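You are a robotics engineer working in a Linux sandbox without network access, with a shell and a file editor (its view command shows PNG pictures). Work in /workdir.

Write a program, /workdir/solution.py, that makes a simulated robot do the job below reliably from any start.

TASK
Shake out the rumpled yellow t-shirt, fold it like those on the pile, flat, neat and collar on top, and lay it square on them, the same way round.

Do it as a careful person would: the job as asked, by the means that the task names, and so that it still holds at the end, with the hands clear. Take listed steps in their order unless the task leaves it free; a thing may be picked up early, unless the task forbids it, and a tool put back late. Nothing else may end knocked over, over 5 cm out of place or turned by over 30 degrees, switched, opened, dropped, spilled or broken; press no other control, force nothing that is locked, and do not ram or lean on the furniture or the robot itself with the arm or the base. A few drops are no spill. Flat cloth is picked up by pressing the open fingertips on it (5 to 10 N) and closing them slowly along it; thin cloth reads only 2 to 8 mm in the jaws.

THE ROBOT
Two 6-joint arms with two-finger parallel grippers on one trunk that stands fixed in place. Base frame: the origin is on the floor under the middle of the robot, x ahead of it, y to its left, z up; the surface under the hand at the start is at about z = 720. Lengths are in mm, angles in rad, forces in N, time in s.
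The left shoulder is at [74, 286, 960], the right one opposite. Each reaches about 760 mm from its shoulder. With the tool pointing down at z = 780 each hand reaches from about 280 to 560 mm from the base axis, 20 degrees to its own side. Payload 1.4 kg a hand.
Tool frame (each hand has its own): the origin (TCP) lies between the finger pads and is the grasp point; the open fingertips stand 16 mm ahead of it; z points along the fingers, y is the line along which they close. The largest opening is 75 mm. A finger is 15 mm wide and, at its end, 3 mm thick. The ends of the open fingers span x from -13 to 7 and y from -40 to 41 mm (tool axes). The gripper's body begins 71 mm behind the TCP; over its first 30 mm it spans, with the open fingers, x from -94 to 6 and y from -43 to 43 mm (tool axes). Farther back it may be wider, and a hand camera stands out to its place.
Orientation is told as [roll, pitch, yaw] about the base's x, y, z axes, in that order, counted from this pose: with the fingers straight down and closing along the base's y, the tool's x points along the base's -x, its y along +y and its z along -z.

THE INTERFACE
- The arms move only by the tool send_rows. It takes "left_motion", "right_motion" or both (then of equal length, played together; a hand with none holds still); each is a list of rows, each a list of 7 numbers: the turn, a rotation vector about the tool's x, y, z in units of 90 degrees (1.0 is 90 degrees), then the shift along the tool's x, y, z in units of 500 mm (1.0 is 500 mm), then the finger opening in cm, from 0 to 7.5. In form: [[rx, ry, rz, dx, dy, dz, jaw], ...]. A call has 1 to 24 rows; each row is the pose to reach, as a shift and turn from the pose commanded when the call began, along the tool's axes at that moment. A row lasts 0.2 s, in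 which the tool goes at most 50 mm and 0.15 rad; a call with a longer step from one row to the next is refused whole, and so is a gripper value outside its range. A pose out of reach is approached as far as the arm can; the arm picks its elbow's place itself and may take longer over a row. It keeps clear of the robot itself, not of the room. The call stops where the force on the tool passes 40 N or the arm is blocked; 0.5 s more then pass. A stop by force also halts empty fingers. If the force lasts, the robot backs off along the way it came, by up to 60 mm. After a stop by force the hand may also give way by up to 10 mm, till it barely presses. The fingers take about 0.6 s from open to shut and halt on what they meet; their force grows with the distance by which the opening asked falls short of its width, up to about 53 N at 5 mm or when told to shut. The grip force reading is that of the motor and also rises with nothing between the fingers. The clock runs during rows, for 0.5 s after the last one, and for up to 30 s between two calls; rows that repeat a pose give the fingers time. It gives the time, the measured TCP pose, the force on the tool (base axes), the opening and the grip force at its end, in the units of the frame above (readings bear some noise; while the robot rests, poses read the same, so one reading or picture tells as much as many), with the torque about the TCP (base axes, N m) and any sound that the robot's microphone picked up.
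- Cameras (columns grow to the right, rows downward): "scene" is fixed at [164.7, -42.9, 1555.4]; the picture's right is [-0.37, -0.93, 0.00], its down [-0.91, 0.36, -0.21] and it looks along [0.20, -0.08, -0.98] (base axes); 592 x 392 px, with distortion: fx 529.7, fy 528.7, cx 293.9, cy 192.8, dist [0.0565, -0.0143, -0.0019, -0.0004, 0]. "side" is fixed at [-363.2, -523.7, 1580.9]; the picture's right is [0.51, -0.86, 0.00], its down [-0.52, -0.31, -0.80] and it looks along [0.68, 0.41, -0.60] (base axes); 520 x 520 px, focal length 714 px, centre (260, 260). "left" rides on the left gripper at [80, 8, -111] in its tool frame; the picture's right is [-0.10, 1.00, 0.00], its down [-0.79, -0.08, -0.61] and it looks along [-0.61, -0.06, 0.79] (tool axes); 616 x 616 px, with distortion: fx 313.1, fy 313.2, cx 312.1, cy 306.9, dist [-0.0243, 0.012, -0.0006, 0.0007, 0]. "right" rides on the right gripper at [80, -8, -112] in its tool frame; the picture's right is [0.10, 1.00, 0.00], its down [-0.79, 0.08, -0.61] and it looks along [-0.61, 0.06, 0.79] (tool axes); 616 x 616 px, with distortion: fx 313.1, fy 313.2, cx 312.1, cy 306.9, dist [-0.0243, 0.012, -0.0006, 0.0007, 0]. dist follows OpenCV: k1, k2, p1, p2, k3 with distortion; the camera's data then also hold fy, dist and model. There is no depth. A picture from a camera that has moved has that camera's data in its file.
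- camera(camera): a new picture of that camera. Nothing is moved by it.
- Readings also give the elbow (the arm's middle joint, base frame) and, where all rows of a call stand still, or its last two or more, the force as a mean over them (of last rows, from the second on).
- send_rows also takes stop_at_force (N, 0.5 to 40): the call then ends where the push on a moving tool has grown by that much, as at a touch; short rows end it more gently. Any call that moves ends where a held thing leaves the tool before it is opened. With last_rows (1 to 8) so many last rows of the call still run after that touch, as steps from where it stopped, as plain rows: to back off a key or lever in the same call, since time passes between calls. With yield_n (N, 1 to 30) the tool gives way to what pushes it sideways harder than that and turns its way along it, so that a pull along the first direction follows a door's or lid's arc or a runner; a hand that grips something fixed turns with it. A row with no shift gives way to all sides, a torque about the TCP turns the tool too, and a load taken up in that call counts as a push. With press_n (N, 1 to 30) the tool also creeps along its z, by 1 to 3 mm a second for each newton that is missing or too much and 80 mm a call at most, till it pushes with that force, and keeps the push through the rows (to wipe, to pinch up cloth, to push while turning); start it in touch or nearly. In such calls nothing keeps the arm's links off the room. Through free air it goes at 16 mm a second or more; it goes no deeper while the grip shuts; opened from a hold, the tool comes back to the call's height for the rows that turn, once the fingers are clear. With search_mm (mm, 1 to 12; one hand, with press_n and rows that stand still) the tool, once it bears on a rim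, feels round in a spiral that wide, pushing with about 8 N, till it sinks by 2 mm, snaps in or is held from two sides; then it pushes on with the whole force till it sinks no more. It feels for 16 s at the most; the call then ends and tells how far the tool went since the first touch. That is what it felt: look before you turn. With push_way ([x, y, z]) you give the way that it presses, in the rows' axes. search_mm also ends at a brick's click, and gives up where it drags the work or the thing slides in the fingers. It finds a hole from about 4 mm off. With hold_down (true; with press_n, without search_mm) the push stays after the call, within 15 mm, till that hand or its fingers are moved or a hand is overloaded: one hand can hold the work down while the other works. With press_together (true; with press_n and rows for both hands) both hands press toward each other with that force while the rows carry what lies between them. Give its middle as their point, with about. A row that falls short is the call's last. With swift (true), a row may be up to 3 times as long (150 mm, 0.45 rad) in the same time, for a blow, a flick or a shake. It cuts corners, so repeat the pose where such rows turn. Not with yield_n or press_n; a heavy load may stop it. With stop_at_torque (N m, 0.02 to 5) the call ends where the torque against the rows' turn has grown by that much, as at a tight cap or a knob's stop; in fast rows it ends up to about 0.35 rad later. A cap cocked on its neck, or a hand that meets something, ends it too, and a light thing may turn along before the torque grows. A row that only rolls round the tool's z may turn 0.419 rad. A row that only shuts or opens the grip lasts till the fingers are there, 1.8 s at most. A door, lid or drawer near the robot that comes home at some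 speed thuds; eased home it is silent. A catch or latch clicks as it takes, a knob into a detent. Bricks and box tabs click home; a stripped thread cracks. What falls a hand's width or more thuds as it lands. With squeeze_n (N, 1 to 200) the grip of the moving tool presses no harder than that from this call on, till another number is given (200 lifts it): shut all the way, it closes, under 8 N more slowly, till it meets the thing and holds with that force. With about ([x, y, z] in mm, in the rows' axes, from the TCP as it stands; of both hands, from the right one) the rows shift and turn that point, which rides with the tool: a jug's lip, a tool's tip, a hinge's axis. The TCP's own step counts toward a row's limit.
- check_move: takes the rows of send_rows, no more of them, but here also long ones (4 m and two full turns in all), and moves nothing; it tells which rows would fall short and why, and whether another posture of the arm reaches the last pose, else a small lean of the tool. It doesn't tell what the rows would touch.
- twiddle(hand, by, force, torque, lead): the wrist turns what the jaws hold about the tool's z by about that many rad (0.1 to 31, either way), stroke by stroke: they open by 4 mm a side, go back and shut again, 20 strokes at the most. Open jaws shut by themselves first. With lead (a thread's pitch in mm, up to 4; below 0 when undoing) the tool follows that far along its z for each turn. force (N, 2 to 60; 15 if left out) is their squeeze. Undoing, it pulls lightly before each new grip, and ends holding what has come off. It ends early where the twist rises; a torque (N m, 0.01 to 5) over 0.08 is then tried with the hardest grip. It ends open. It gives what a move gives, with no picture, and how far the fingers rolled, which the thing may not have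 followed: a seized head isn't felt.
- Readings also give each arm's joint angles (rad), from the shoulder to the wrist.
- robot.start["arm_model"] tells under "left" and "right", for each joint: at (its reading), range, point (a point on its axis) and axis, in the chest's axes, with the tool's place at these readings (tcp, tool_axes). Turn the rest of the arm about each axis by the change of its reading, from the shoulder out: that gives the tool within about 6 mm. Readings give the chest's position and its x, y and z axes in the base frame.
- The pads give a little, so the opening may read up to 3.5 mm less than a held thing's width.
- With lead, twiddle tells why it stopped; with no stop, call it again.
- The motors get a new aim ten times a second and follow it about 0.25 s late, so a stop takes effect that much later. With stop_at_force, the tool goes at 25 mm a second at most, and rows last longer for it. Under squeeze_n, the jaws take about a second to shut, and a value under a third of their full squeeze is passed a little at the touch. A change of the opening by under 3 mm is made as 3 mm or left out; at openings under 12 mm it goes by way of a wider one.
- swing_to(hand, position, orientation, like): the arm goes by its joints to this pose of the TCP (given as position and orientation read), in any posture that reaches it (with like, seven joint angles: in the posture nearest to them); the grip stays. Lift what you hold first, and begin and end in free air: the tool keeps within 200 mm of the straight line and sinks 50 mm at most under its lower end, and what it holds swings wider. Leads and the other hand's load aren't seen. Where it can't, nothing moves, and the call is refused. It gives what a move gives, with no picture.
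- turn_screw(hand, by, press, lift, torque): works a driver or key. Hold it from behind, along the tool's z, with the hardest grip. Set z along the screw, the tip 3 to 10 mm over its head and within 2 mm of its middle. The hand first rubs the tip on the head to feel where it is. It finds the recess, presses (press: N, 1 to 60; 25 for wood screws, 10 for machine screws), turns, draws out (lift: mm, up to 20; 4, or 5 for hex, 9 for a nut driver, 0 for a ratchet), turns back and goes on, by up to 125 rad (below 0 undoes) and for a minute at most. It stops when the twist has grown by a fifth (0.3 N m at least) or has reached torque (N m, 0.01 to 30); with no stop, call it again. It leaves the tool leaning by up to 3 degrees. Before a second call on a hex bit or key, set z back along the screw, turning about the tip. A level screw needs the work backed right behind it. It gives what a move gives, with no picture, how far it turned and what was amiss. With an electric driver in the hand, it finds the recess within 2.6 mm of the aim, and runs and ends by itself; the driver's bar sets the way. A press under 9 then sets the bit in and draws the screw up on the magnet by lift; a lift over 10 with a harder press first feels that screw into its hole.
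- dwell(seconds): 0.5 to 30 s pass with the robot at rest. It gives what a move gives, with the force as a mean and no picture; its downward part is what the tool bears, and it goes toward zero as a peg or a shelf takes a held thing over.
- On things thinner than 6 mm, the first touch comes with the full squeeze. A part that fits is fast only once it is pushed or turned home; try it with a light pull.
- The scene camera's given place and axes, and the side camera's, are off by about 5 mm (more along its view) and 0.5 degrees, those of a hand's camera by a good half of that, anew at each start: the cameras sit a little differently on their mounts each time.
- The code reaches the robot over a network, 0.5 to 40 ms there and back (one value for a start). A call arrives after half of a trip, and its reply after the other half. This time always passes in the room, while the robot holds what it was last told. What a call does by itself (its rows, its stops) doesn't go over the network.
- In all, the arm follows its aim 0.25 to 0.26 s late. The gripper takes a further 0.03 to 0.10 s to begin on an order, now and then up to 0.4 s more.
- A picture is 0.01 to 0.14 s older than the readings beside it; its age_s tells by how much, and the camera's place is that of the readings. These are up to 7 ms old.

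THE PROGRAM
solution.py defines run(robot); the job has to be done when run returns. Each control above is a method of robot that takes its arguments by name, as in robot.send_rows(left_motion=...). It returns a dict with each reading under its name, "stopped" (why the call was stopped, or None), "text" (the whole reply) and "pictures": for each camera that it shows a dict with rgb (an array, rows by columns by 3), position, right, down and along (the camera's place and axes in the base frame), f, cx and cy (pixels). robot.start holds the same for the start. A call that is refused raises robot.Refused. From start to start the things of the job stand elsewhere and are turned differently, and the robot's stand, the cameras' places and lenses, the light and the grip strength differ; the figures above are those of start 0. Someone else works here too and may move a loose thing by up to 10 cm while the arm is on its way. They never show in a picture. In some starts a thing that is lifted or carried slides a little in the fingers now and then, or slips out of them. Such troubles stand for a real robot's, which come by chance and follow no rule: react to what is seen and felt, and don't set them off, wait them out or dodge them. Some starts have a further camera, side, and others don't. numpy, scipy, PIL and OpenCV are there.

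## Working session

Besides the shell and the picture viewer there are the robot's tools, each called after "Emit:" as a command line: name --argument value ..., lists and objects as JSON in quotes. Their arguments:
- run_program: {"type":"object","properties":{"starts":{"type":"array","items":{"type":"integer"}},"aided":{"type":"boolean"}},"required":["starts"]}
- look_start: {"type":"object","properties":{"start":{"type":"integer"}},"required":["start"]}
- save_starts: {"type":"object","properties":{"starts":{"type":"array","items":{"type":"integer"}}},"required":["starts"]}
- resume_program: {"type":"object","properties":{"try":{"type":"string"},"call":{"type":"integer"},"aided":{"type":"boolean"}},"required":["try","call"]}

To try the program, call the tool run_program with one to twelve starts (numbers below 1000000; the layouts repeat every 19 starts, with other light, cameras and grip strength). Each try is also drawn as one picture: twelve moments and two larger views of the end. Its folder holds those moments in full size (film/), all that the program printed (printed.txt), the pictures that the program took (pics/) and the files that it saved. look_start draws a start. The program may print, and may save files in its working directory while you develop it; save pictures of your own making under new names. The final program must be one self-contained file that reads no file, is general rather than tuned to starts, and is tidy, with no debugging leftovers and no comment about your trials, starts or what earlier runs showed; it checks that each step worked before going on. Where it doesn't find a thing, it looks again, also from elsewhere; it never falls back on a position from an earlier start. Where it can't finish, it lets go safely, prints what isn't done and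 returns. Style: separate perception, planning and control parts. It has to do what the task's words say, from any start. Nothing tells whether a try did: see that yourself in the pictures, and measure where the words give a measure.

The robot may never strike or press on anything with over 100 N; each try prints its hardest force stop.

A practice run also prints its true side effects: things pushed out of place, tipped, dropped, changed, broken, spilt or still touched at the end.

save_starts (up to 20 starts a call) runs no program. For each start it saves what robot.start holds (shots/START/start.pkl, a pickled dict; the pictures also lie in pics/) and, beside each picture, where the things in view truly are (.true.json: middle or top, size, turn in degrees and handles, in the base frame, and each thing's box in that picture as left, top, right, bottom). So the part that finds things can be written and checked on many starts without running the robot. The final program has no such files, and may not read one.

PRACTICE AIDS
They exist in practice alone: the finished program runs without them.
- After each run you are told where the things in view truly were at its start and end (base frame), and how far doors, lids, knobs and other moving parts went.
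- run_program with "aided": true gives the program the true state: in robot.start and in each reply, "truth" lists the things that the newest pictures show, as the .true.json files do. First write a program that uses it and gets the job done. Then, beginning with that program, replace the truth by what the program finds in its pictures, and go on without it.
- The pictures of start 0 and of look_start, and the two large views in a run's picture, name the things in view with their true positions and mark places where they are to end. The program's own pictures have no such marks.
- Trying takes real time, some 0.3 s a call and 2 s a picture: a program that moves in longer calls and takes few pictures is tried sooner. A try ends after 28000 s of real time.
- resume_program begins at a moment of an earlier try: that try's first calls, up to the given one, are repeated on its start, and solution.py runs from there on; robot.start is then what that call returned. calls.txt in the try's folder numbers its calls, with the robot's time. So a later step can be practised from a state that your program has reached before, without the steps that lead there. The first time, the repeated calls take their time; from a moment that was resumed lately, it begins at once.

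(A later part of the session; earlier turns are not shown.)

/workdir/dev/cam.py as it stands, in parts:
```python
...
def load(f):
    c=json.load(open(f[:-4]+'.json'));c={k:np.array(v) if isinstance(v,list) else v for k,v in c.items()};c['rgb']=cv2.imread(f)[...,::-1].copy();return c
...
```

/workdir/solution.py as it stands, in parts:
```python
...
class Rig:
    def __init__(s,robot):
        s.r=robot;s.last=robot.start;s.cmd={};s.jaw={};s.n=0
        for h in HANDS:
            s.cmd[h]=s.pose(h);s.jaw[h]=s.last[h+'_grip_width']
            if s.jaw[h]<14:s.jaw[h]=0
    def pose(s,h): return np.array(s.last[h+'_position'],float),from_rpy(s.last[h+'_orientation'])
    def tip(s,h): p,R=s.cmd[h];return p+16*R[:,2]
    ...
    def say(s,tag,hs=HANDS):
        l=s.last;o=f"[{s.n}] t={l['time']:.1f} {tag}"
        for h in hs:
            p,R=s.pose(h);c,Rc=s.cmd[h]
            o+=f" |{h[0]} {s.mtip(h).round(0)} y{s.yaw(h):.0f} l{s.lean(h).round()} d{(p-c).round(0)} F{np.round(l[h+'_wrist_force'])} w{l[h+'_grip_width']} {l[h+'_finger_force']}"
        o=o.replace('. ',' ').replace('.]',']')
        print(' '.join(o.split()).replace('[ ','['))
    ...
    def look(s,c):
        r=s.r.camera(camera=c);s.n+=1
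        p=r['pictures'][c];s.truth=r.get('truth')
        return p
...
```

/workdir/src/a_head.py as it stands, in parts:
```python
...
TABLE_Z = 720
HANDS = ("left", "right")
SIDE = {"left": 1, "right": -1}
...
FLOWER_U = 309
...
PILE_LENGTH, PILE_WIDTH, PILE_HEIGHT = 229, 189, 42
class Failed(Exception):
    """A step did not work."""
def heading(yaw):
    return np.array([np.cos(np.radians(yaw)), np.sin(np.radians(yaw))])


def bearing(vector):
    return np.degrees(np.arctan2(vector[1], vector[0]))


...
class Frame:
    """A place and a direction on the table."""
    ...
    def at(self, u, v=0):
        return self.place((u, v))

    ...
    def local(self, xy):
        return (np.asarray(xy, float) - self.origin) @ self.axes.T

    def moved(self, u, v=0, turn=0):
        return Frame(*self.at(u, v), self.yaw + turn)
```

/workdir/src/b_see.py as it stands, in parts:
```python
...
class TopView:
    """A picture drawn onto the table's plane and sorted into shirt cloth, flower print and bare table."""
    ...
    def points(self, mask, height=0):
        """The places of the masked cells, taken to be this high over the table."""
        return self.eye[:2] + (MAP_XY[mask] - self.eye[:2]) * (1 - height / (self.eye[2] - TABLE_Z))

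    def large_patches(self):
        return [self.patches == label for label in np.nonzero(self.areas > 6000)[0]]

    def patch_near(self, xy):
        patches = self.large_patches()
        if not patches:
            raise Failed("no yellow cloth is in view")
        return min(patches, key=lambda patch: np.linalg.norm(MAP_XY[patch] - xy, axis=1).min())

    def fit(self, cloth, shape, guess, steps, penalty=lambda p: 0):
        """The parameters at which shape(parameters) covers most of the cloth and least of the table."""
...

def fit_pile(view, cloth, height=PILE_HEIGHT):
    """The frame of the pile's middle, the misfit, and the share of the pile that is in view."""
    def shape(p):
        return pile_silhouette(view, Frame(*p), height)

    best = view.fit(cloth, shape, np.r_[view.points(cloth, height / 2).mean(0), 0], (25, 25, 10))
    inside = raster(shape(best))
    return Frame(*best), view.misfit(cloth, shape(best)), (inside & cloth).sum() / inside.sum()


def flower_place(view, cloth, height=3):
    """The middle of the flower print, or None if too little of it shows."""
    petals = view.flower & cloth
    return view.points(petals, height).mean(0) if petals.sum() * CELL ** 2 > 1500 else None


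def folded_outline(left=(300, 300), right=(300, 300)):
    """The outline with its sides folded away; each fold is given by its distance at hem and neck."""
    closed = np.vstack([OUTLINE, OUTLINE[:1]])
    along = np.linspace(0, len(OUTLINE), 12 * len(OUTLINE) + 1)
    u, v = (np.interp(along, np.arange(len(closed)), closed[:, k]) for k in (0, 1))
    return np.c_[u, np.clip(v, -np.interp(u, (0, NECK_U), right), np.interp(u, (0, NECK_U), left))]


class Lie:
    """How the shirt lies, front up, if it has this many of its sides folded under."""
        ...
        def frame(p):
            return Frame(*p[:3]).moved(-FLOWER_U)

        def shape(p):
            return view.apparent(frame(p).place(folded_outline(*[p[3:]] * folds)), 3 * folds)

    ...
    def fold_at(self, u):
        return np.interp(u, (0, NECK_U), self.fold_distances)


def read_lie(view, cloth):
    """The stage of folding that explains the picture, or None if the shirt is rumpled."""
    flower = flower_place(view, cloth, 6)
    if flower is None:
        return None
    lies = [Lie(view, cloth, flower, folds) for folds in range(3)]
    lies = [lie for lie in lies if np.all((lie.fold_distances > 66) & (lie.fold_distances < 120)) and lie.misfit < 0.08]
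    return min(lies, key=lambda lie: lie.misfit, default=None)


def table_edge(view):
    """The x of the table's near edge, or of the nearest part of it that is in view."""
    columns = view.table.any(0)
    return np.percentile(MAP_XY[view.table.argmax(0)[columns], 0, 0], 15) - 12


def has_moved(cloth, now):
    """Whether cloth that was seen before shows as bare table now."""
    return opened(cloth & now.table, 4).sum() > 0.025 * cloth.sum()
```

```bash
cd /workdir/src; cat > c_reach.py <<'EOF'

# ------------------------------------------------------- planning: hand poses
# A hand's pose is told by its fingertips' place, its yaw and its lean, which is
# a vector in degrees that points the way the wrist is tipped from upright.

FINGERS_DOWN = np.diag([-1.0, 1.0, -1.0])
TIP_AHEAD = 16
HAND_HULL = np.array([[100, 0, -112], [100, 0, -150], [-94, 43, -87], [-94, -43, -87],
                      [6, 43, -87], [6, -43, -87], [-90, 0, -200], [0, 0, -200]], float)
LEAN_STEPS = np.array(sorted(np.mgrid[-90:91:2, -90:91:2].reshape(2, -1).T.tolist(), key=lambda l: np.hypot(*l)), float)


def attitude(yaw, lean):
    lean = np.radians(lean)
    tilt = Rotation.from_rotvec(np.stack([-lean[..., 1], lean[..., 0], 0 * lean[..., 0]], -1))
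    return tilt.as_matrix() @ Rotation.from_euler("z", yaw, degrees=True).as_matrix() @ FINGERS_DOWN


def yaw_and_lean(axes):
    up = -axes[:, 2]
    out = np.hypot(*up[:2])
    lean = np.degrees(np.arctan2(out, up[2])) * up[:2] / max(out, 1e-9)
    upright = (attitude(0, lean) @ FINGERS_DOWN).T @ axes @ FINGERS_DOWN
    return bearing(upright[:2, 0]), lean


def arm_margin(hand, tip, axes):
    """How far inside its reach and joint ranges the arm is, and the roll of its wrist (rad)."""
    upper_arm, forearm = 264, 252.2
    x, z = axes[..., :, 0], axes[..., :, 2]
    wrist = tip - 182.3 * z - 44 * x - [60, SIDE[hand] * 300, 960]
    radius = np.hypot(wrist[..., 0], wrist[..., 1])
    outward = wrist * [1, 1, 0] / radius[..., None]
    z_outward = (z * outward).sum(-1)
    pitch = np.arctan2(z_outward, z[..., 2]) % (2 * np.pi)
    out, up = radius - 20 - 74 * np.sin(pitch), wrist[..., 2] - 74 * np.cos(pitch)
    span = np.hypot(out, up)
    elbow = np.arccos(np.clip((span ** 2 - upper_arm ** 2 - forearm ** 2) / (2 * upper_arm * forearm), -1, 1))
    shoulder = np.arctan2(out, up) - np.arctan2(forearm * np.sin(elbow), upper_arm + forearm * np.cos(elbow))
    bend = pitch - shoulder - elbow - 0.24
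    unrolled = outward * np.cos(pitch)[..., None] - np.sin(pitch)[..., None] * [0, 0, 1]
    roll = np.arctan2((np.cross(unrolled, x) * z).sum(-1), (unrolled * x).sum(-1))
    joints = np.minimum.reduce([1.47 - np.abs(bend), 2.75 - elbow, shoulder + 1.45, 1.95 - shoulder,
                                np.hypot(z_outward, z[..., 2]) - 0.2])
    return np.minimum(506 - span, 200 * joints), roll


def pose_margin(hand, tip, axes):
    """Positive where the arm reaches the pose and the hand is clear of the table and the robot's base."""
    hull = tip + np.einsum("...ij,kj->...ki", axes, HAND_HULL)
    clear = np.minimum(hull[..., 2] - TABLE_Z - 18, np.maximum(hull[..., 0] - 167, hull[..., 2] - 885)).min(-1)
    return np.minimum(arm_margin(hand, tip, axes)[0], clear)


def feasible_lean(hand, tip, yaw, lean, level=False):
    """The lean nearest to the wished one that can be reached; with level, both fingertips stay equally high."""
    lean = np.array(lean, float)
    if pose_margin(hand, tip, attitude(yaw, lean)) >= 0:
        return lean
    leans = lean + (np.outer(sorted(range(-90, 91), key=abs), heading(yaw)) if level else LEAN_STEPS)
    leans = leans[np.hypot(*leans.T) < 85]
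    margins = pose_margin(hand, tip, attitude(yaw, leans))
    return leans[np.argmax(np.minimum(margins, 0))]


def tool_pose(hand, tip, yaw, lean):
    """The TCP and the tool's axes, with the roll kept within the wrist's range."""
    axes = attitude(yaw, lean)
    for _ in range(3):
        roll = arm_margin(hand, tip, axes)[1]
        axes = axes @ Rotation.from_euler("z", np.clip(roll, -1.97, 1.97) - roll).as_matrix()
    return tip - TIP_AHEAD * axes[:, 2], axes


def turn_between(first, second):
    return Rotation.from_matrix(second @ first.T).as_rotvec()


def plan_poses(starts, ways, step, level):
    """Tool poses that lead each hand from its (tip, yaw, lean) through its way points, in step with the other."""
    poses = {hand: [] for hand in ways}
    for goals in zip(*ways.values()):
        ends = {hand: (tip, yaw, feasible_lean(hand, tip, yaw, lean, level)) for hand, (tip, yaw, lean) in zip(ways, goals)}
        count = 1
        for hand, end in ends.items():
            shift = np.linalg.norm(tool_pose(hand, *starts[hand])[0] - tool_pose(hand, *end)[0])
            turn = np.hypot(end[1] - starts[hand][1], np.linalg.norm(end[2] - starts[hand][2]))
            count = max(count, int(np.ceil(max(shift / step, turn / 8))))
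        for hand, end in ends.items():
            for share in np.arange(1, count) / count:
                tip, yaw, lean = (a + share * (b - a) for a, b in zip(starts[hand], end))
                poses[hand].append(tool_pose(hand, tip, yaw, feasible_lean(hand, tip, yaw, lean)))
            poses[hand].append(tool_pose(hand, *end))
        starts = ends
    return poses


def subdivided(starts, poses):
    """The same poses, with more put in wherever a step is too long for one row."""
    rows = {hand: [] for hand in poses}
    for goals in zip(*poses.values()):
        steps = {hand: (p - starts[hand][0], turn_between(starts[hand][1], axes)) for hand, (p, axes) in zip(poses, goals)}
        count = max(int(max(np.linalg.norm(shift) / 49.5, np.linalg.norm(turn) / 0.148)) + 1 for shift, turn in steps.values())
        for hand, (shift, turn) in steps.items():
            p, axes = starts[hand]
            rows[hand] += [(p + share * shift, Rotation.from_rotvec(share * turn).as_matrix() @ axes)
                           for share in np.arange(1, count + 1) / count]
        starts = dict(zip(poses, goals))
    return rows

EOF
cat > d_arms.py <<'EOF'

# ------------------------------------------------------------------- control

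CLOTH_WIDTH = 1.2


def point(xy, height):
    return np.r_[xy, TABLE_Z + height]


class Arms:
    """Both arms: remembers what was commanded and turns planned poses into rows."""

    def __init__(self, robot):
        self.robot, self.reply = robot, robot.start
        self.command = {hand: self.measured(hand) for hand in HANDS}
        self.jaw = {hand: min(self.width(hand), 75) * (self.width(hand) > 14) for hand in HANDS}
        self.holding = set()

    def measured(self, hand):
        axes = Rotation.from_euler("xyz", self.reply[hand + "_orientation"]).as_matrix() @ FINGERS_DOWN
        return np.array(self.reply[hand + "_position"], float), axes

    def width(self, hand):
        return self.reply[hand + "_grip_width"]

    def state(self, hand):
        """The commanded (tip, yaw, lean)."""
        tcp, axes = self.command[hand]
        return (tcp + TIP_AHEAD * axes[:, 2], *yaw_and_lean(axes))

    def tip(self, hand):
        """Where the fingertips are read to be."""
        tcp, axes = self.measured(hand)
        return tcp + TIP_AHEAD * axes[:, 2]

    def look(self, camera="scene"):
        return TopView(self.robot.camera(camera=camera)["pictures"][camera])

    def rows(self, hand, poses):
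        tcp, axes = self.command[hand]
        return [np.r_[Rotation.from_matrix(axes.T @ turned).as_rotvec() / (np.pi / 2),
                      axes.T @ (place - tcp) / 500, self.jaw[hand] / 10].tolist() for place, turned in poses]

    def can_reach(self, hand, tip, yaw, lean):
        poses = [tool_pose(hand, place, yaw, feasible_lean(hand, place, yaw, lean, True)) for place in (tip + [0, 0, 45], tip)]
        return "short" not in self.robot.check_move(**{hand + "_motion": self.rows(hand, poses)})["text"]

    def play(self, poses, **options):
        """Runs through the poses; fails if the arms are stopped, end far off or lose the cloth."""
        if not options.get("swift"):
            poses = subdivided(self.command, poses)
        for first in range(0, len(next(iter(poses.values()))), 24):
            part = {hand: poses[hand][first:first + 24] for hand in poses}
            self.reply = self.robot.send_rows(**{hand + "_motion": self.rows(hand, part[hand]) for hand in part}, **options)
            lagging = [hand for hand in part if np.linalg.norm(self.measured(hand)[0] - part[hand][-1][0]) > 35]
            for hand in part:
                cut_short = self.reply["stopped"] or "short" in self.reply["text"]
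                self.command[hand] = self.measured(hand) if cut_short else part[hand][-1]
            if any(self.width(hand) < CLOTH_WIDTH / 2 for hand in self.holding):
                raise Failed("the cloth slipped from the fingers")
            if self.reply["stopped"]:
                raise Failed(f"the arms were stopped: {self.reply['stopped']}")
            if lagging and "press_n" not in options:
                raise Failed(f"the {lagging[0]} hand did not get to its place")

    def move(self, ways, step=48, level=False, pause=0):
        """Leads each hand through its list of (tip, yaw, lean), step mm to the row."""
        poses = plan_poses({hand: self.state(hand) for hand in ways}, ways, step, level)
        self.play({hand: poses[hand] + poses[hand][-1:] * pause for hand in poses})

    def shifted(self, hand, *shifts):
        """Way points at these shifts from where the hand is, turned as it is."""
        tip, yaw, lean = self.state(hand)
        return [(tip + shift, yaw, lean) for shift in shifts]

    def set_jaws(self, hands, opening):
        self.jaw.update({hand: opening for hand in hands})
        self.holding -= set(hands)
        self.play({hand: [self.command[hand]] for hand in hands})

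    def press(self, hand, force):
        """Lowers the hand until it bears on what is under it."""
        down = (self.command[hand][1].T @ [0, 0, -1]).tolist()
        for _ in range(3):
            self.play({hand: [self.command[hand]] * 4}, press_n=force, push_way=down)
            if self.reply[hand + "_wrist_force"][2] > 0.4 * force:
                return

    def rise(self, hand, height):
        """Lifts the hand after a press, and takes over the height that the press has left it at."""
        tcp, axes = self.command[hand]
        self.play({hand: [(tcp + [0, 0, height * share], axes) for share in (1 / 3, 2 / 3, 1)]})
        tcp, axes = self.command[hand]
        self.command[hand] = (np.r_[tcp[:2], self.measured(hand)[0][2] + 2], axes)

    def hover(self, hand, xy, yaw, lean=(0, 0), opening=50, height=4):
        """Brings the open hand over a place where it is to pinch."""
        self.jaw[hand] = opening
        lean = feasible_lean(hand, point(xy, height), yaw, lean, level=True)
        self.move({hand: [(point(xy, height + 45), yaw, lean)]})

    def pinch(self, hand, xy, yaw, lean=(0, 0), opening=50, height=4, retreat=(0, 0)):
        """Presses the open fingertips on the cloth, closes them and lifts a little; each new try is further by retreat."""
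        for attempt in range(3):
            place = xy + attempt * np.asarray(retreat)
            if self.jaw[hand] != opening or np.linalg.norm(self.state(hand)[0] - point(place, height + 45)) > 3:
                self.hover(hand, place, yaw, lean, opening, height)
            self.move({hand: [(point(place, height), yaw, lean)]}, step=25, level=True)
            self.press(hand, 10)
            self.set_jaws([hand], 0)
            self.rise(hand, 24)
            if self.width(hand) > CLOTH_WIDTH:
                self.holding.add(hand)
                return
            self.set_jaws([hand], opening)
        raise Failed(f"the {hand} hand could not pinch the cloth")

    def let_go(self, hands, way_out):
        """Opens, draws the fingers out of the cloth along way_out and parks."""
        self.set_jaws(hands, 30)
        out = np.asarray(way_out)
        self.move({hand: self.shifted(hand, np.r_[14 * out, 10], np.r_[18 * out + [0, 8 * SIDE[hand]], 80]) + [parked(hand)]
                   for hand in hands})

    def park(self, hands=HANDS):
        """Takes the hands up and aside, out of the scene camera's view of the work."""
        away = [hand for hand in hands if np.linalg.norm(self.state(hand)[0] - parked(hand)[0]) > 20]
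        if away:
            self.move({hand: self.shifted(hand, [0, 0, max(0, 840 - self.state(hand)[0][2])]) + [parked(hand)] for hand in away})

    def withdraw(self):
        """Lets go of whatever is held, low over the table, and parks one hand after the other."""
        held, self.holding = [hand for hand in HANDS if hand in self.holding], set()
        if held:
            self.move({hand: self.shifted(hand, [0, 0, min(0, TABLE_Z + 90 - self.state(hand)[0][2])]) for hand in held}, step=35)
        self.set_jaws(HANDS, 50)
        for hand in sorted(HANDS, key=lambda hand: -self.state(hand)[0][0]):
            self.park([hand])


def parked(hand):
    return np.array([330.0, 420 * SIDE[hand], 885]), 20 * SIDE[hand], (0, 0)

EOF
cat > e_job.py <<'EOF'

# ---------------------------------------------------------- planning: the job

FOLD_AT_HEM, FOLD_AT_NECK = 90, 88
FIRST_FOLD_Y = 170
NEAREST_X, FARTHEST_X = 255, 612
HALF_LINE_U = 215
SWING_X, SWING_HEIGHT = 600, 120
PILE_X = 364
SPLAY = 28


class Job:
    def __init__(self, robot):
        self.arms = Arms(robot)
        self.home = self.pile = None
        self.hem_x = 205

    # Looking

    def find_pile(self):
        """Looks for the pile with the right hand's camera, from one place after another."""
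        near = [] if self.pile is None else [self.pile.origin + [-40, -30]]
        for xy in near + [(330, -420), (330, -280), (420, -520), (450, -330), (330, -120)]:
            self.arms.move({"right": [(point(xy, 165), -20, (0, 0))]})
            view = self.arms.look("right")
            fits = [(*fit_pile(view, patch), patch) for patch in view.large_patches()]
            piles = [pile for pile, misfit, seen, patch in fits if misfit < 0.1 and seen > 0.4 and abs(pile.yaw) < 35
                     and (view.flower & patch).sum() > 100]
            if piles:
                self.pile = min(piles, key=lambda pile: pile.origin[1])
                return
        raise Failed("the pile was not found")

    def see_shirt(self):
        """The scene's view with the hands aside, and the shirt's cloth in it."""
        self.arms.park()
        view = self.arms.look()
        patches = [patch for patch in view.large_patches()
                   if np.linalg.norm(view.points(patch, 30).mean(0) - self.pile.origin) > 150]
        if not patches:
            raise Failed("the shirt was not found")
        return view, max(patches, key=np.count_nonzero)

    def approach(self, cloth, hand, *where, **how):
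        """Brings a hand over its pinch; tells whether the shirt still lies as it was seen."""
        self.arms.hover(hand, *where, **how)
        return not has_moved(cloth, self.arms.look())

    # Folding the sides

    def draw_nearer(self, lie, cloth):
        """Draws a shirt that lies too far out towards the robot by its hem."""
        arms, shirt = self.arms, lie.frame
        if not self.approach(cloth, "right", shirt.at(42, -100), shirt.yaw, opening=38):
            return
        for hand in HANDS[::-1]:
            arms.pinch(hand, shirt.at(42, 100 * SIDE[hand]), shirt.yaw, opening=38, retreat=6 * shirt.axes[0])
        goal = Frame(self.hem_x, np.clip(shirt.origin[1], -60, 40), 0)
        arms.move({hand: [(point(goal.place(shirt.local(arms.state(hand)[0][:2])), 16), 0, (0, 0))] for hand in HANDS}, step=20)
        arms.let_go(HANDS, (0, 0))

    def take_fold_line(self, lie, cloth, side, at_hem, at_neck):
        """Pinches both ends of a side's fold line: the hand of that side takes the far end."""
        arms, shirt = self.arms, lie.frame
        far, near = HANDS[::side]
        u_near = max(45, NEAREST_X - shirt.at(0, side * at_hem)[0])
        while u_near < 120 and not arms.can_reach(near, point(shirt.at(u_near, side * at_hem), 2), shirt.yaw, (0, 0)):
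            u_near += 8
        u_far = min(400, FARTHEST_X - shirt.at(0, side * at_neck)[0])
        if not self.approach(cloth, near, shirt.at(u_near, side * at_hem), shirt.yaw):
            return None
        arms.pinch(near, shirt.at(u_near, side * at_hem), shirt.yaw, retreat=6 * shirt.axes[0])
        tip, yaw, _ = arms.state(near)
        arms.move({near: [(point(tip[:2], 16), yaw, (0, -30 * side))]}, step=30)
        arms.pinch(far, shirt.at(u_far, side * at_neck), shirt.yaw, retreat=-6 * shirt.axes[0])
        return {hand: shirt.local(arms.state(hand)[0][:2]) for hand in HANDS}

    def carry_fold_line(self, grips, stages, step):
        """Moves the held fold line through stages of (shirt frame, shift to the left, height)."""
        leans = {hand: self.leans[hand] for hand in HANDS}
        self.arms.move({hand: [(point(shirt.place(grips[hand] + [0, shift]), height), shirt.yaw, leans[hand])
                               for shirt, shift, height in stages] for hand in HANDS}, step=step)

    def release_fold_line(self, shirt, side):
        arms, outward = self.arms, side * shirt.axes[1]
        for hand in HANDS[::side]:
            tip, yaw, lean = arms.state(hand)
            arms.move({hand: [(tip + np.r_[4 * outward, -3], yaw, (lean[0], 12 * side))]})
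            arms.let_go([hand], outward)

    def shake_and_fold_left(self, lie, cloth):
        """Lifts the shirt by its left fold line, shakes it out and lays it down with that side under."""
        grips = self.take_fold_line(lie, cloth, 1, FOLD_AT_HEM, FOLD_AT_NECK)
        if grips is None:
            return
        self.leans = {hand: self.arms.state(hand)[2] for hand in HANDS}
        shirt, goal = lie.frame, Frame(self.hem_x, FIRST_FOLD_Y - FOLD_AT_HEM, 0)
        hang = min(shirt.at(220)[1] - goal.origin[1] - 150, -215)
        shake = [(goal, hang + 30, 220), (goal, hang, 195)] * 3
        self.carry_fold_line(grips, [(shirt, -30, 100), (shirt, -110, 195), (goal, hang, 205)] + shake, 40)
        self.carry_fold_line(grips, [(goal, hang + 20, 170), (goal, -34, 35), (goal, -4, 20)], 30)
        self.release_fold_line(goal, 1)

    def fold_right(self, lie, cloth):
        """Lifts the right fold line until that side hangs free, and lays it back with that side under."""
        at_hem = FOLD_AT_HEM + 0.6 * (FOLD_AT_HEM + 3 - lie.fold_at(45))
        at_neck = FOLD_AT_NECK + 0.6 * (FOLD_AT_NECK + 3 - lie.fold_at(400))
        grips = self.take_fold_line(lie, cloth, -1, at_hem, at_neck)
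        if grips is None:
            return
        self.leans = {hand: self.arms.state(hand)[2] for hand in HANDS}
        shirt = lie.frame
        self.carry_fold_line(grips, [(shirt, 25, 80), (shirt, 80, 138), (shirt, 115, 158)], 40)
        self.carry_fold_line(grips, [(shirt, 55, 85), (shirt, 20, 40), (shirt, 4, 20)], 30)
        self.release_fold_line(shirt, -1)

    # Sliding the pile

    def pushing_pose(self, pile, way, offset, gap, height):
        """The right hand's pose beside the pile, for a push to the left (way 1) or right (way -1)."""
        return point(pile.at(offset, -way * (PILE_WIDTH / 2 + 7 + gap)), height), pile.yaw - 90 * way, (0, 0)

    def sight_pile(self, way, offset, height):
        """Measures the pile from close by, with the hand over the place where it pushes."""
        for _ in range(3):
            self.arms.move({"right": [self.pushing_pose(self.pile, way, offset, 25, 100)]})
            view = self.arms.look("right")
            pile, misfit, seen = fit_pile(view, view.patch_near(self.pile.origin), height)
            if misfit > 0.2 or seen < 0.3:
                raise Failed("the pile was not seen from close by")
            off, self.pile = np.linalg.norm(pile.origin - self.pile.origin), pile
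            if off < 30:
                return

    def slide_pile(self, goal, height=PILE_HEIGHT):
        """Pushes the pile sideways to the goal with the open fingers, along a line through its middle."""
        def course():
            ahead, aside = self.pile.local(goal.origin)
            return int(np.sign(aside)), np.clip(-PILE_WIDTH / 2 * ahead / abs(aside), -55, 55)

        arms = self.arms
        arms.jaw["right"] = 75
        self.sight_pile(*course(), height)
        start, (way, offset) = self.pile, course()
        arms.move({"right": [self.pushing_pose(start, way, offset, 22, z) for z in (90, 11)]}, step=40)
        arms.move({"right": [self.pushing_pose(pile, way, offset, 0, 11) for pile in (start, goal)]}, step=20)
        self.pile = goal
        arms.move({"right": [self.pushing_pose(goal, way, offset, 25, z) for z in (11, 100)]}, step=40)
        return start

    def fetch_pile(self, lie):
        """Slides the pile up to the strip, where both hands reach it."""
        beside = min(lie.frame.at(u, -lie.fold_at(u))[1] for u in (50, 290)) - PILE_WIDTH / 2 - 28
        for _ in range(2):
            if self.pile.origin[1] < beside - 45:
                start = self.slide_pile(Frame(PILE_X, beside, 0))
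                self.home = self.home or start
            self.arms.park()
            view = self.arms.look()
            self.pile, misfit, seen = fit_pile(view, view.patch_near(self.pile.at(0, -40)))
            if misfit < 0.12 and seen > 0.3 and self.pile.origin[1] > beside - 45:
                return
            self.find_pile()
        raise Failed("the pile could not be slid up to the shirt")

    def return_pile(self, height):
        """Slides the pile back to where it stood."""
        for _ in range(3):
            self.slide_pile(self.home, height)
            self.sight_pile(-1, 0, height)
            if np.linalg.norm(self.pile.origin - self.home.origin) < 35:
                self.home = None
                return
        raise Failed("the pile is not back in its place")

    # The last fold

    def fold_onto_pile(self, lie, cloth):
        """Takes the strip at its half line and draws it over the pile's far edge."""
        arms, pile = self.arms, self.pile
        line = lie.frame.moved(HALF_LINE_U + lie.flower[0] - FLOWER_U)
        spread = max(lie.fold_at(HALF_LINE_U) - 32, 52)
        where = {hand: (line.at(0, SIDE[hand] * spread), line.yaw - 90 * SIDE[hand], SIDE[hand] * SPLAY * line.axes[1])
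                 for hand in HANDS}
        if not self.approach(cloth, "left", *where["left"], opening=55, height=8):
            return False
        for hand in HANDS:
            arms.pinch(hand, *where[hand], opening=55, height=8, retreat=-5 * SIDE[hand] * line.axes[1])
        grips = {hand: (0, line.local(arms.state(hand)[0][:2])[1]) for hand in HANDS}

        def carry(stages, step):
            arms.move({hand: [(point(frame.place(grips[hand]), height), frame.yaw - 90 * SIDE[hand],
                               SIDE[hand] * SPLAY * frame.axes[1]) for frame, height in stages] for hand in HANDS}, step=step)

        lift = np.clip(SWING_HEIGHT + pile.origin[0] - PILE_X - 8, SWING_HEIGHT, SWING_HEIGHT + 40)
        behind = pile.moved(SWING_X - pile.origin[0])
        out = line.moved(SWING_X - line.origin[0])
        carry([(line.moved(40), 0.6 * lift), (line.moved(110), lift), (out, lift), (behind.moved(0, -20), lift)], 30)
        carry([(behind.moved(-70, -8), lift), (pile.moved(20), 112), (pile.moved(-45), 85)], 25)
        arms.look()
        carry([(pile.moved(-75), 76), (pile.moved(23 - PILE_LENGTH / 2), 70)], 20)
        arms.let_go(HANDS, -pile.axes[0])
        return True

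    # The whole

    def advance(self):
        """Does the step that the shirt's state calls for; tells whether the shirt is on the pile."""
        view, cloth = self.see_shirt()
        lie = read_lie(view, cloth)
        if lie is None:
            raise Failed("the shirt is rumpled")
        if lie.folds == 0:
            self.hem_x = np.clip(table_edge(view) - 10, 205, 238)
            if lie.frame.origin[0] > self.hem_x + 35:
                self.draw_nearer(lie, cloth)
            else:
                self.shake_and_fold_left(lie, cloth)
        elif lie.folds == 1:
            self.fold_right(lie, cloth)
        else:
            self.fetch_pile(lie)
            return self.fold_onto_pile(lie, cloth)
        return False

    def do(self):
        self.arms.park()
        self.find_pile()
        for _ in range(7):
            if self.advance():
                break
        self.arms.look()
        self.return_pile(PILE_HEIGHT + 20)
        self.arms.park()


def run(robot):
    job = Job(robot)
    try:
        job.do()
    except Failed as trouble:
        print("Not done:", trouble)
        job.arms.withdraw()
EOF
cat > z_dev.py <<'EOF'


# ======================= development harness (not part of the final program)
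import builtins, time, traceback, functools
_log = open('log.txt', 'w'); _T0 = time.time(); _N = [0]; _STEP = ['start']
def log(*a):
    s = ' '.join(' '.join(str(x) for x in a).replace('. ', ' ').replace('.]', ']').split()).replace('[ ', '[')
    builtins.print(s, file=_log); _log.flush()
def print(*a): builtins.print(*a); log('PRINT', *a)
Frame.__repr__ = lambda s: f'F({s.origin[0]:.0f},{s.origin[1]:.0f},{s.yaw:.1f})'
if 'Lie' in globals(): Lie.__repr__ = lambda s: f'Lie{s.folds} {s.frame} {s.fold_distances.round()} m{s.misfit:.3f} fl{s.flower.round()}'
class _Robot:
    def __init__(s, r): s._r = r; s.start = r.start; s.Refused = r.Refused
    def __getattr__(s, k):
        f = getattr(s._r, k)
        def g(**a):
            r = f(**a); _N[0] += 1
            if k == 'camera':
                t = r.get('truth') or []
                sh = [x for x in t if x['name'] == 'yellow t-shirt']; pl = [x for x in t if x['name'].startswith('folded')]
                log('PIC', _N[0], a['camera'], _STEP[-1], *(str([v for q, v in x.items() if q in ('centre', 'top_z', 'own_corners', 'neck', 'yaw')]).replace('.0', '').replace(', ', ',') for x in sh + pl))
            elif k == 'check_move':
                if 'short' in r['text']: log('  chk', r['text'][:140])
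            else:
                ex = [l for l in r['text'].split('\n') if not l.startswith(('left_', 'right_', 'chest', 'time', 'left joints', 'right joints', 'stops so far'))]
                if ex: log('  !', _N[0], ' '.join(ex).replace('hand out of reach, approached as far as the arm can', '')[:200])
            return r
        return g
def _say(s, tag, hs=HANDS):
    l = s.reply; o = f"  [{_N[0]}] t={l['time']:.0f} {tag}"
    for h in hs:
        c, y, ln = s.state(h)
        o += f" |{h[0]} {s.tip(h).round()} y{y:.0f} l{ln.round()} d{(s.tip(h)-c).round()} F{np.round(l[h+'_wrist_force'])} w{l[h+'_grip_width']} {l[h+'_finger_force']:.0f}"
    log(o)
def _after(cls, name, fn):
    f = getattr(cls, name)
    def g(s, *a, **k):
        r = f(s, *a, **k); fn(s, r, *a, **k); return r
    setattr(cls, name, g)
_after(Arms, 'press', lambda s, r, h, *a: _say(s, 'press', [h]))
_after(Arms, 'rise', lambda s, r, h, *a: _say(s, 'rose', [h]))
_after(Arms, 'move', lambda s, r, ways, **k: _say(s, 'mv') if len(ways) == 2 and s.holding else None)
def _step(name):
    f = getattr(Job, name)
    def g(s, *a, **k):
        _STEP.append(name); log('>', _N[0], name, *[x for x in a if not isinstance(x, (np.ndarray, TopView, dict, list))], 'real', round(time.time() - _T0))
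        try: return f(s, *a, **k)
        except Failed as e: log('FAILED', name, e); raise
        finally: _STEP.pop()
    setattr(Job, name, g)
for _n in list(vars(Job)):
    if not _n.startswith('_') and _n not in ('pushing_pose', 'carry_fold_line', 'approach', 'advance', 'do', 'take_fold_line', 'release_fold_line', 'carry'): _step(_n)
def _logged(name, fmt):
    f = globals()[name]
    def g(*a, **k):
        r = f(*a, **k); log('  =', name, fmt(r)); return r
    globals()[name] = g
_logged('fit_pile', lambda r: f'{r[0]} m{r[1]:.3f} s{r[2]:.2f}'); _logged('read_lie', str); _logged('has_moved', str)
_run = run
def run(robot):
    if 'setup' in globals(): setup(robot)
    try: _run(_Robot(robot))
    except Exception: log(traceback.format_exc()); raise
    r = _Robot(robot); _STEP.append('end')
    for c in robot.start['pictures']:
        if c in ('scene', 'side'): r.camera(camera=c)
EOF
cat > mk.sh <<'EOF'
#!/bin/bash
cd /workdir/src; cat a_head.py b_see.py c_reach.py d_arms.py e_job.py "$@" > /workdir/solution.py; python3 -m pyflakes /workdir/solution.py 2>/dev/null | head; python3 -m py_compile /workdir/solution.py && wc -l /workdir/solution.py
EOF
chmod +x mk.sh; ./mk.sh z_dev.py
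```

```text
784 /workdir/solution.py
```

```bash
cd /workdir/src; cat > fake.py <<'EOF'
import sys,os,pickle,numpy as np,cv2
os.makedirs('/tmp/fk',exist_ok=True);os.chdir('/tmp/fk')
G={};exec(open('/workdir/solution.py').read(),G);globals().update({k:G[k] for k in('Frame','Rotation','FINGERS_DOWN','folded_outline','HANDS')})
class R:
    class Refused(Exception):pass
    def __init__(s,hem=(190,-64,-2),pile=(371,-488,0)):
        s.start=pickle.load(open('/workdir/shots/0/start.pkl','rb'));s.st=dict(s.start);s.shirt=Frame(*hem);s.folds=0;s.pile=Frame(*pile);s.held={};s.rel=0;s.on=False
    def pose(s,h):return np.array(s.st[h+'_position'],float),Rotation.from_euler('xyz',s.st[h+'_orientation']).as_matrix()@FINGERS_DOWN
    def check_move(s,**k):return dict(text='every row is in reach')
    def dwell(s,**k):return dict(s.st)
    def send_rows(s,**k):
        n=0
        for h in HANDS:
            rows=k.get(h+'_motion')
            if not rows:continue
            assert 1<=len(rows)<=24 and (n in(0,len(rows)));n=len(rows);p,Q=s.pose(h);pp,QQ=p,Q;m=3 if k.get('swift') else 1
            for r in rows:
                assert 0<=r[6]<=7.5
                a=p+Q@np.array(r[3:6])*500;A=Q@Rotation.from_rotvec(np.array(r[:3])*np.pi/2).as_matrix()
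                assert np.linalg.norm(a-pp)<=50*m and Rotation.from_matrix(A@QQ.T).magnitude()<=.15*m,(a,pp)
                t=a+16*A[:,2];mg=G['pose_margin'](h,t,A)
                if mg<-6:print('margin',h,t.round(),round(float(mg)))
                if h=='right' and t[2]<745 and r[6]>7:
                    u,v=s.pile.local(t[:2])
                    if abs(u)<115 and abs(v)<101:s.pile=Frame(*(s.pile.origin+(a-pp)[:2]),0)
                pp,QQ=a,A
            s.st[h+'_position']=list(a);s.st[h+'_orientation']=list(Rotation.from_matrix(A@FINGERS_DOWN).as_euler('xyz'))
            if r[6]==0:s.held.setdefault(h,t)
            elif h in s.held:
                t0=s.held.pop(h);s.rel+=1
                if s.rel%2==0:
                    if s.shirt.origin[0]>280:s.shirt=Frame(235,-40,0)
                    else:
                        s.folds+=1;s.shirt=Frame(200,80,0);s.on=s.folds>2
            s.st[h+'_grip_width']=r[6]*10 or 3.5;s.st[h+'_wrist_force']=[0,0,8 if 'press_n' in k else 0]
        s.st['time']+=.2*n+.5;s.st.update(stopped=None,text='time: 1');return dict(s.st)
    def camera(s,camera):
        c=dict(s.start['pictures'][camera]);c['dist']=np.zeros(5)
        if camera in HANDS:
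            p,Q=s.pose(camera);c.update(position=p+Q@[80,-8,-112],right=Q@[.1,1,0],down=Q@[-.79,.08,-.61],along=Q@[-.61,.06,.79])
        H,W=c['rgb'].shape[:2];im=np.zeros((H,W,3),np.uint8);im[:]=(50,110,75)
        def poly(P,z,col):
            P=np.vstack([np.linspace(a,b,8) for a,b in zip(P,np.roll(P,-1,0))]);q=G['project'](c,np.c_[P,np.full(len(P),720+z)]);q=q[q[:,0]!=-10]
            if len(q)>2:cv2.fillPoly(im,[q.round().astype(np.int32)],col)
        def fl(p,z):poly(p+38*np.c_[np.cos(np.arange(12)*.52),np.sin(np.arange(12)*.52)],z,(170,110,200))
        Yc=(200,160,40)
        if not s.on:poly(s.shirt.place(folded_outline(*[(90,90)]*s.folds)),3,Yc);fl(s.shirt.at(309),3)
        for z in range(8,60 if s.on else 40,7):poly(s.pile.place([(-114,94),(92,94),(112,55),(112,-55),(92,-94),(-114,-94)]),z,Yc)
        fl(s.pile.at(-10),z);c['rgb']=im
        return dict(s.st,pictures={camera:c})
if __name__=='__main__':
    r=R(*eval(sys.argv[1])) if len(sys.argv)>1 else R();G['run'](r);print(r.pile,r.st['time'])
EOF
python3 fake.py; grep -v '^  \[\|^PIC' /tmp/fk/log.txt | cut -c1-150; python3 fake.py "((323,-92,3),(471,-488,0))" | tail
```

```text
Not done: the pile was not seen from close by
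F(368,-497,0.0) 117.3
> 1 find_pile real 0
= fit_pile F(371,-486,-0.5) m0.000 s0.97
= fit_pile F(452,-189,-27.7) m0.094 s0.61
> 3 see_shirt real 0
= read_lie Lie0 F(190,-64,-1.9) [] m0.000 fl[309 2]
> 4 shake_and_fold_left Lie0 F(190,-64,-1.9) [] m0.000 fl[309 2] real 1
= has_moved False
[9] t=8 press |r [255 24 724] y-2 l[6 -0] d[-0 -0 0] F[0 0 8] w50.0 0
[11] t=10 rose |r [255 24 748] y-2 l[6 -0] d[-0 -0 -2] F[0 0 0] w3.5 0
[15] t=16 press |l [593 11 724] y-2 l[-31 1] d[0 -0 0] F[0 0 8] w50.0 0
[17] t=18 rose |l [593 11 748] y-2 l[-31 1] d[0 -0 -2] F[0 0 0] w3.5 0
[18] t=21 mv |l [605 -133 913] y-0 l[-57 15] d[0 -0 -2] F[0 0 0] w3.5 0 |r [267 -131 913] y-0 l[8 -30] d[0 0 -2] F[0 0 0] w3.5 0
[19] t=25 mv |l [605 164 738] y0 l[-31 1] d[0 -0 -2] F[0 0 0] w3.5 0 |r [267 166 738] y-0 l[8 -30] d[-0 -0 -2] F[0 0 0] w3.5 0
> 25 see_shirt real 1
= read_lie Lie1 F(199,81,-0.0) [90 90] m0.000 fl[309 0]
> 26 fold_right Lie1 F(199,81,-0.0) [90 90] m0.000 fl[309 0] real 1
= has_moved False
[31] t=39 press |l [255 -11 722] y-0 l[6 -0] d[-0 -0 -2] F[0 0 8] w50.0 0
[33] t=41 rose |l [255 -11 746] y-0 l[6 -0] d[-0 -0 -2] F[0 0 0] w3.5 0
[37] t=47 press |r [599 -8 722] y-0 l[-33 0] d[0 -0 -2] F[0 0 8] w50.0 0
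[39] t=49 rose |r [599 -8 746] y-0 l[-33 0] d[0 -0 -2] F[0 0 0] w3.5 0
[40] t=51 mv |l [255 104 876] y-0 l[8 30] d[0 -0 -2] F[0 0 0] w3.5 0 |r [599 107 876] y-0 l[-49 -14] d[0 -0 -2] F[0 0 0] w3.5 0
[41] t=53 mv |l [255 -7 738] y-0 l[8 30] d[-0 -0 -2] F[0 0 0] w3.5 0 |r [599 -4 738] y-0 l[-33 0] d[0 -0 -2] F[0 0 0] w3.5 0
> 47 see_shirt real 1
= read_lie Lie2 F(199,80,0.1) [89 90] m0.000 fl[309 1]
> 48 fetch_pile Lie2 F(199,80,0.1) [89 90] m0.000 fl[309 1] real 2
> 48 slide_pile F(364,-132,0.0) real 2
> 48 sight_pile 1 2.5552773625646084 42 real 2
= fit_pile F(370,-486,0.4) m0.000 s0.37
= fit_pile F(364,-122,0.2) m0.000 s0.98
> 55 fold_onto_pile Lie2 F(199,80,0.1) [89 90] m0.000 fl[309 1] real 2
= has_moved False
[59] t=80 press |l [414 138 726] y-90 l[-0 28] d[-0 -0 -2] F[0 0 8] w55.0 0
[61] t=82 rose |l [414 138 750] y-90 l[-0 28] d[-0 -0 -2] F[0 0 0] w3.5 0
[64] t=88 press |r [414 23 726] y90 l[0 -28] d[0 0 -2] F[0 0 8] w55.0 0
[66] t=90 rose |r [414 23 750] y90 l[0 -28] d[0 0 -2] F[0 0 0] w3.5 0
[67] t=93 mv |l [600 -83 838] y-90 l[-20 40] d[-0 -0 -2] F[0 0 0] w3.5 0 |r [600 -199 838] y90 l[-8 -28] d[0 0 -2] F[0 0 0] w3.5 0
[68] t=96 mv |l [319 -64 803] y-90 l[-0 28] d[-0 -0 -2] F[0 0 0] w3.5 0 |r [320 -180 803] y90 l[0 -28] d[0 0 -2] F[0 0 0] w3.5 0
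[70] t=97 mv |l [273 -64 788] y-90 l[-0 28] d[-0 -0 -2] F[0 0 0] w3.5 0 |r [273 -180 788] y90 l[0 -28] d[0 0 -2] F[0 0 0] w3.5 0
> 73 return_pile 62 real 2
> 73 slide_pile F(370,-486,0.4) 62 real 2
> 73 sight_pile -1 -0.9943720383263361 62 real 2
= fit_pile F(365,-123,-0.2) m0.000 s0.35
> 78 sight_pile -1 0 62 real 2
= fit_pile F(369,-498,-0.2) m0.001 s0.29
FAILED sight_pile the pile was not seen from close by
FAILED return_pile the pile was not seen from close by
PRINT Not done: the pile was not seen from close by
Not done: the pile was not seen from close by
F(471,-488,0.0) 85.60000000000002
```

```bash
cd /workdir/src; python3 - <<'EOF'
s=open('b_see.py').read()
s=s.replace('''def fit_pile(view, cloth, height=PILE_HEIGHT):''','''def fit_pile(view, cloth, height=PILE_HEIGHT, expected=None):''')
s=s.replace('''    best = view.fit(cloth, shape, np.r_[view.points(cloth, height / 2).mean(0), 0], (25, 25, 10))
''','''    guess = np.r_[view.points(cloth, height / 2).mean(0), 0] if expected is None else np.r_[expected.origin, expected.yaw]
    best = view.fit(cloth, shape, guess, (25, 25, 10))
''')
open('b_see.py','w').write(s)
s=open('e_job.py').read()
s=s.replace('''            fits = [(*fit_pile(view, patch), patch) for patch in view.large_patches()]
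            piles = [pile for pile, misfit, seen, patch in fits if misfit < 0.1 and seen > 0.4 and abs(pile.yaw) < 35
                     and (view.flower & patch).sum() > 100]
''','''            fits = [(*fit_pile(view, patch), flower_place(view, patch, PILE_HEIGHT)) for patch in view.large_patches()]
            piles = [pile for pile, misfit, seen, flower in fits if misfit < 0.1 and seen > 0.4 and abs(pile.yaw) < 35
                     and flower is not None and np.linalg.norm(pile.local(flower)) < 45]
''')
s=s.replace("fit_pile(view, view.patch_near(self.pile.origin), height)","fit_pile(view, view.patch_near(self.pile.origin), height, self.pile)").replace("misfit > 0.2 or seen < 0.3","misfit > 0.2 or seen < 0.12")
s=s.replace("fit_pile(view, view.patch_near(self.pile.at(0, -40)))","fit_pile(view, view.patch_near(self.pile.at(0, -40)), expected=self.pile)")
open('e_job.py','w').write(s)
s=open('b_see.py').read()
s=s.replace("self.areas > 6000","self.areas > 4000").replace("CELL ** 2 > 1500","CELL ** 2 > 1000")
open('b_see.py','w').write(s)
EOF
./mk.sh z_dev.py; python3 fake.py;  python3 fake.py "((323,-92,3),(471,-488,0))" | tail;  grep -v '^ *\[\|^PIC' /tmp/fk/log.txt | cut -c1-150 | tail -22
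```

```text
785 /workdir/solution.py
F(370,-486,0.0) 116.6
F(467,-486,0.0) 134.1
= read_lie Lie0 F(235,-40,0.1) [] m0.000 fl[308 1]
> 19 shake_and_fold_left Lie0 F(235,-40,0.1) [] m0.000 fl[308 1] real 1
= has_moved False
> 40 see_shirt real 1
= read_lie Lie1 F(199,81,-0.0) [90 90] m0.000 fl[309 0]
> 41 fold_right Lie1 F(199,81,-0.0) [90 90] m0.000 fl[309 0] real 1
= has_moved False
> 62 see_shirt real 2
= read_lie Lie2 F(199,80,0.1) [89 90] m0.000 fl[309 1]
> 63 fetch_pile Lie2 F(199,80,0.1) [89 90] m0.000 fl[309 1] real 2
> 63 slide_pile F(364,-132,0.0) real 2
> 63 sight_pile 1 27.27605657009471 42 real 2
= fit_pile F(469,-486,0.1) m0.017 s0.28
= fit_pile F(367,-123,-0.1) m0.000 s0.98
> 70 fold_onto_pile Lie2 F(199,80,0.1) [89 90] m0.000 fl[309 1] real 2
= has_moved False
> 88 return_pile 62 real 2
> 88 slide_pile F(469,-486,0.1) 62 real 2
> 88 sight_pile -1 -26.77166476513806 62 real 2
= fit_pile F(368,-125,-0.6) m0.000 s0.32
> 93 sight_pile -1 0 62 real 2
= fit_pile F(468,-487,-0.6) m0.000 s0.34
```

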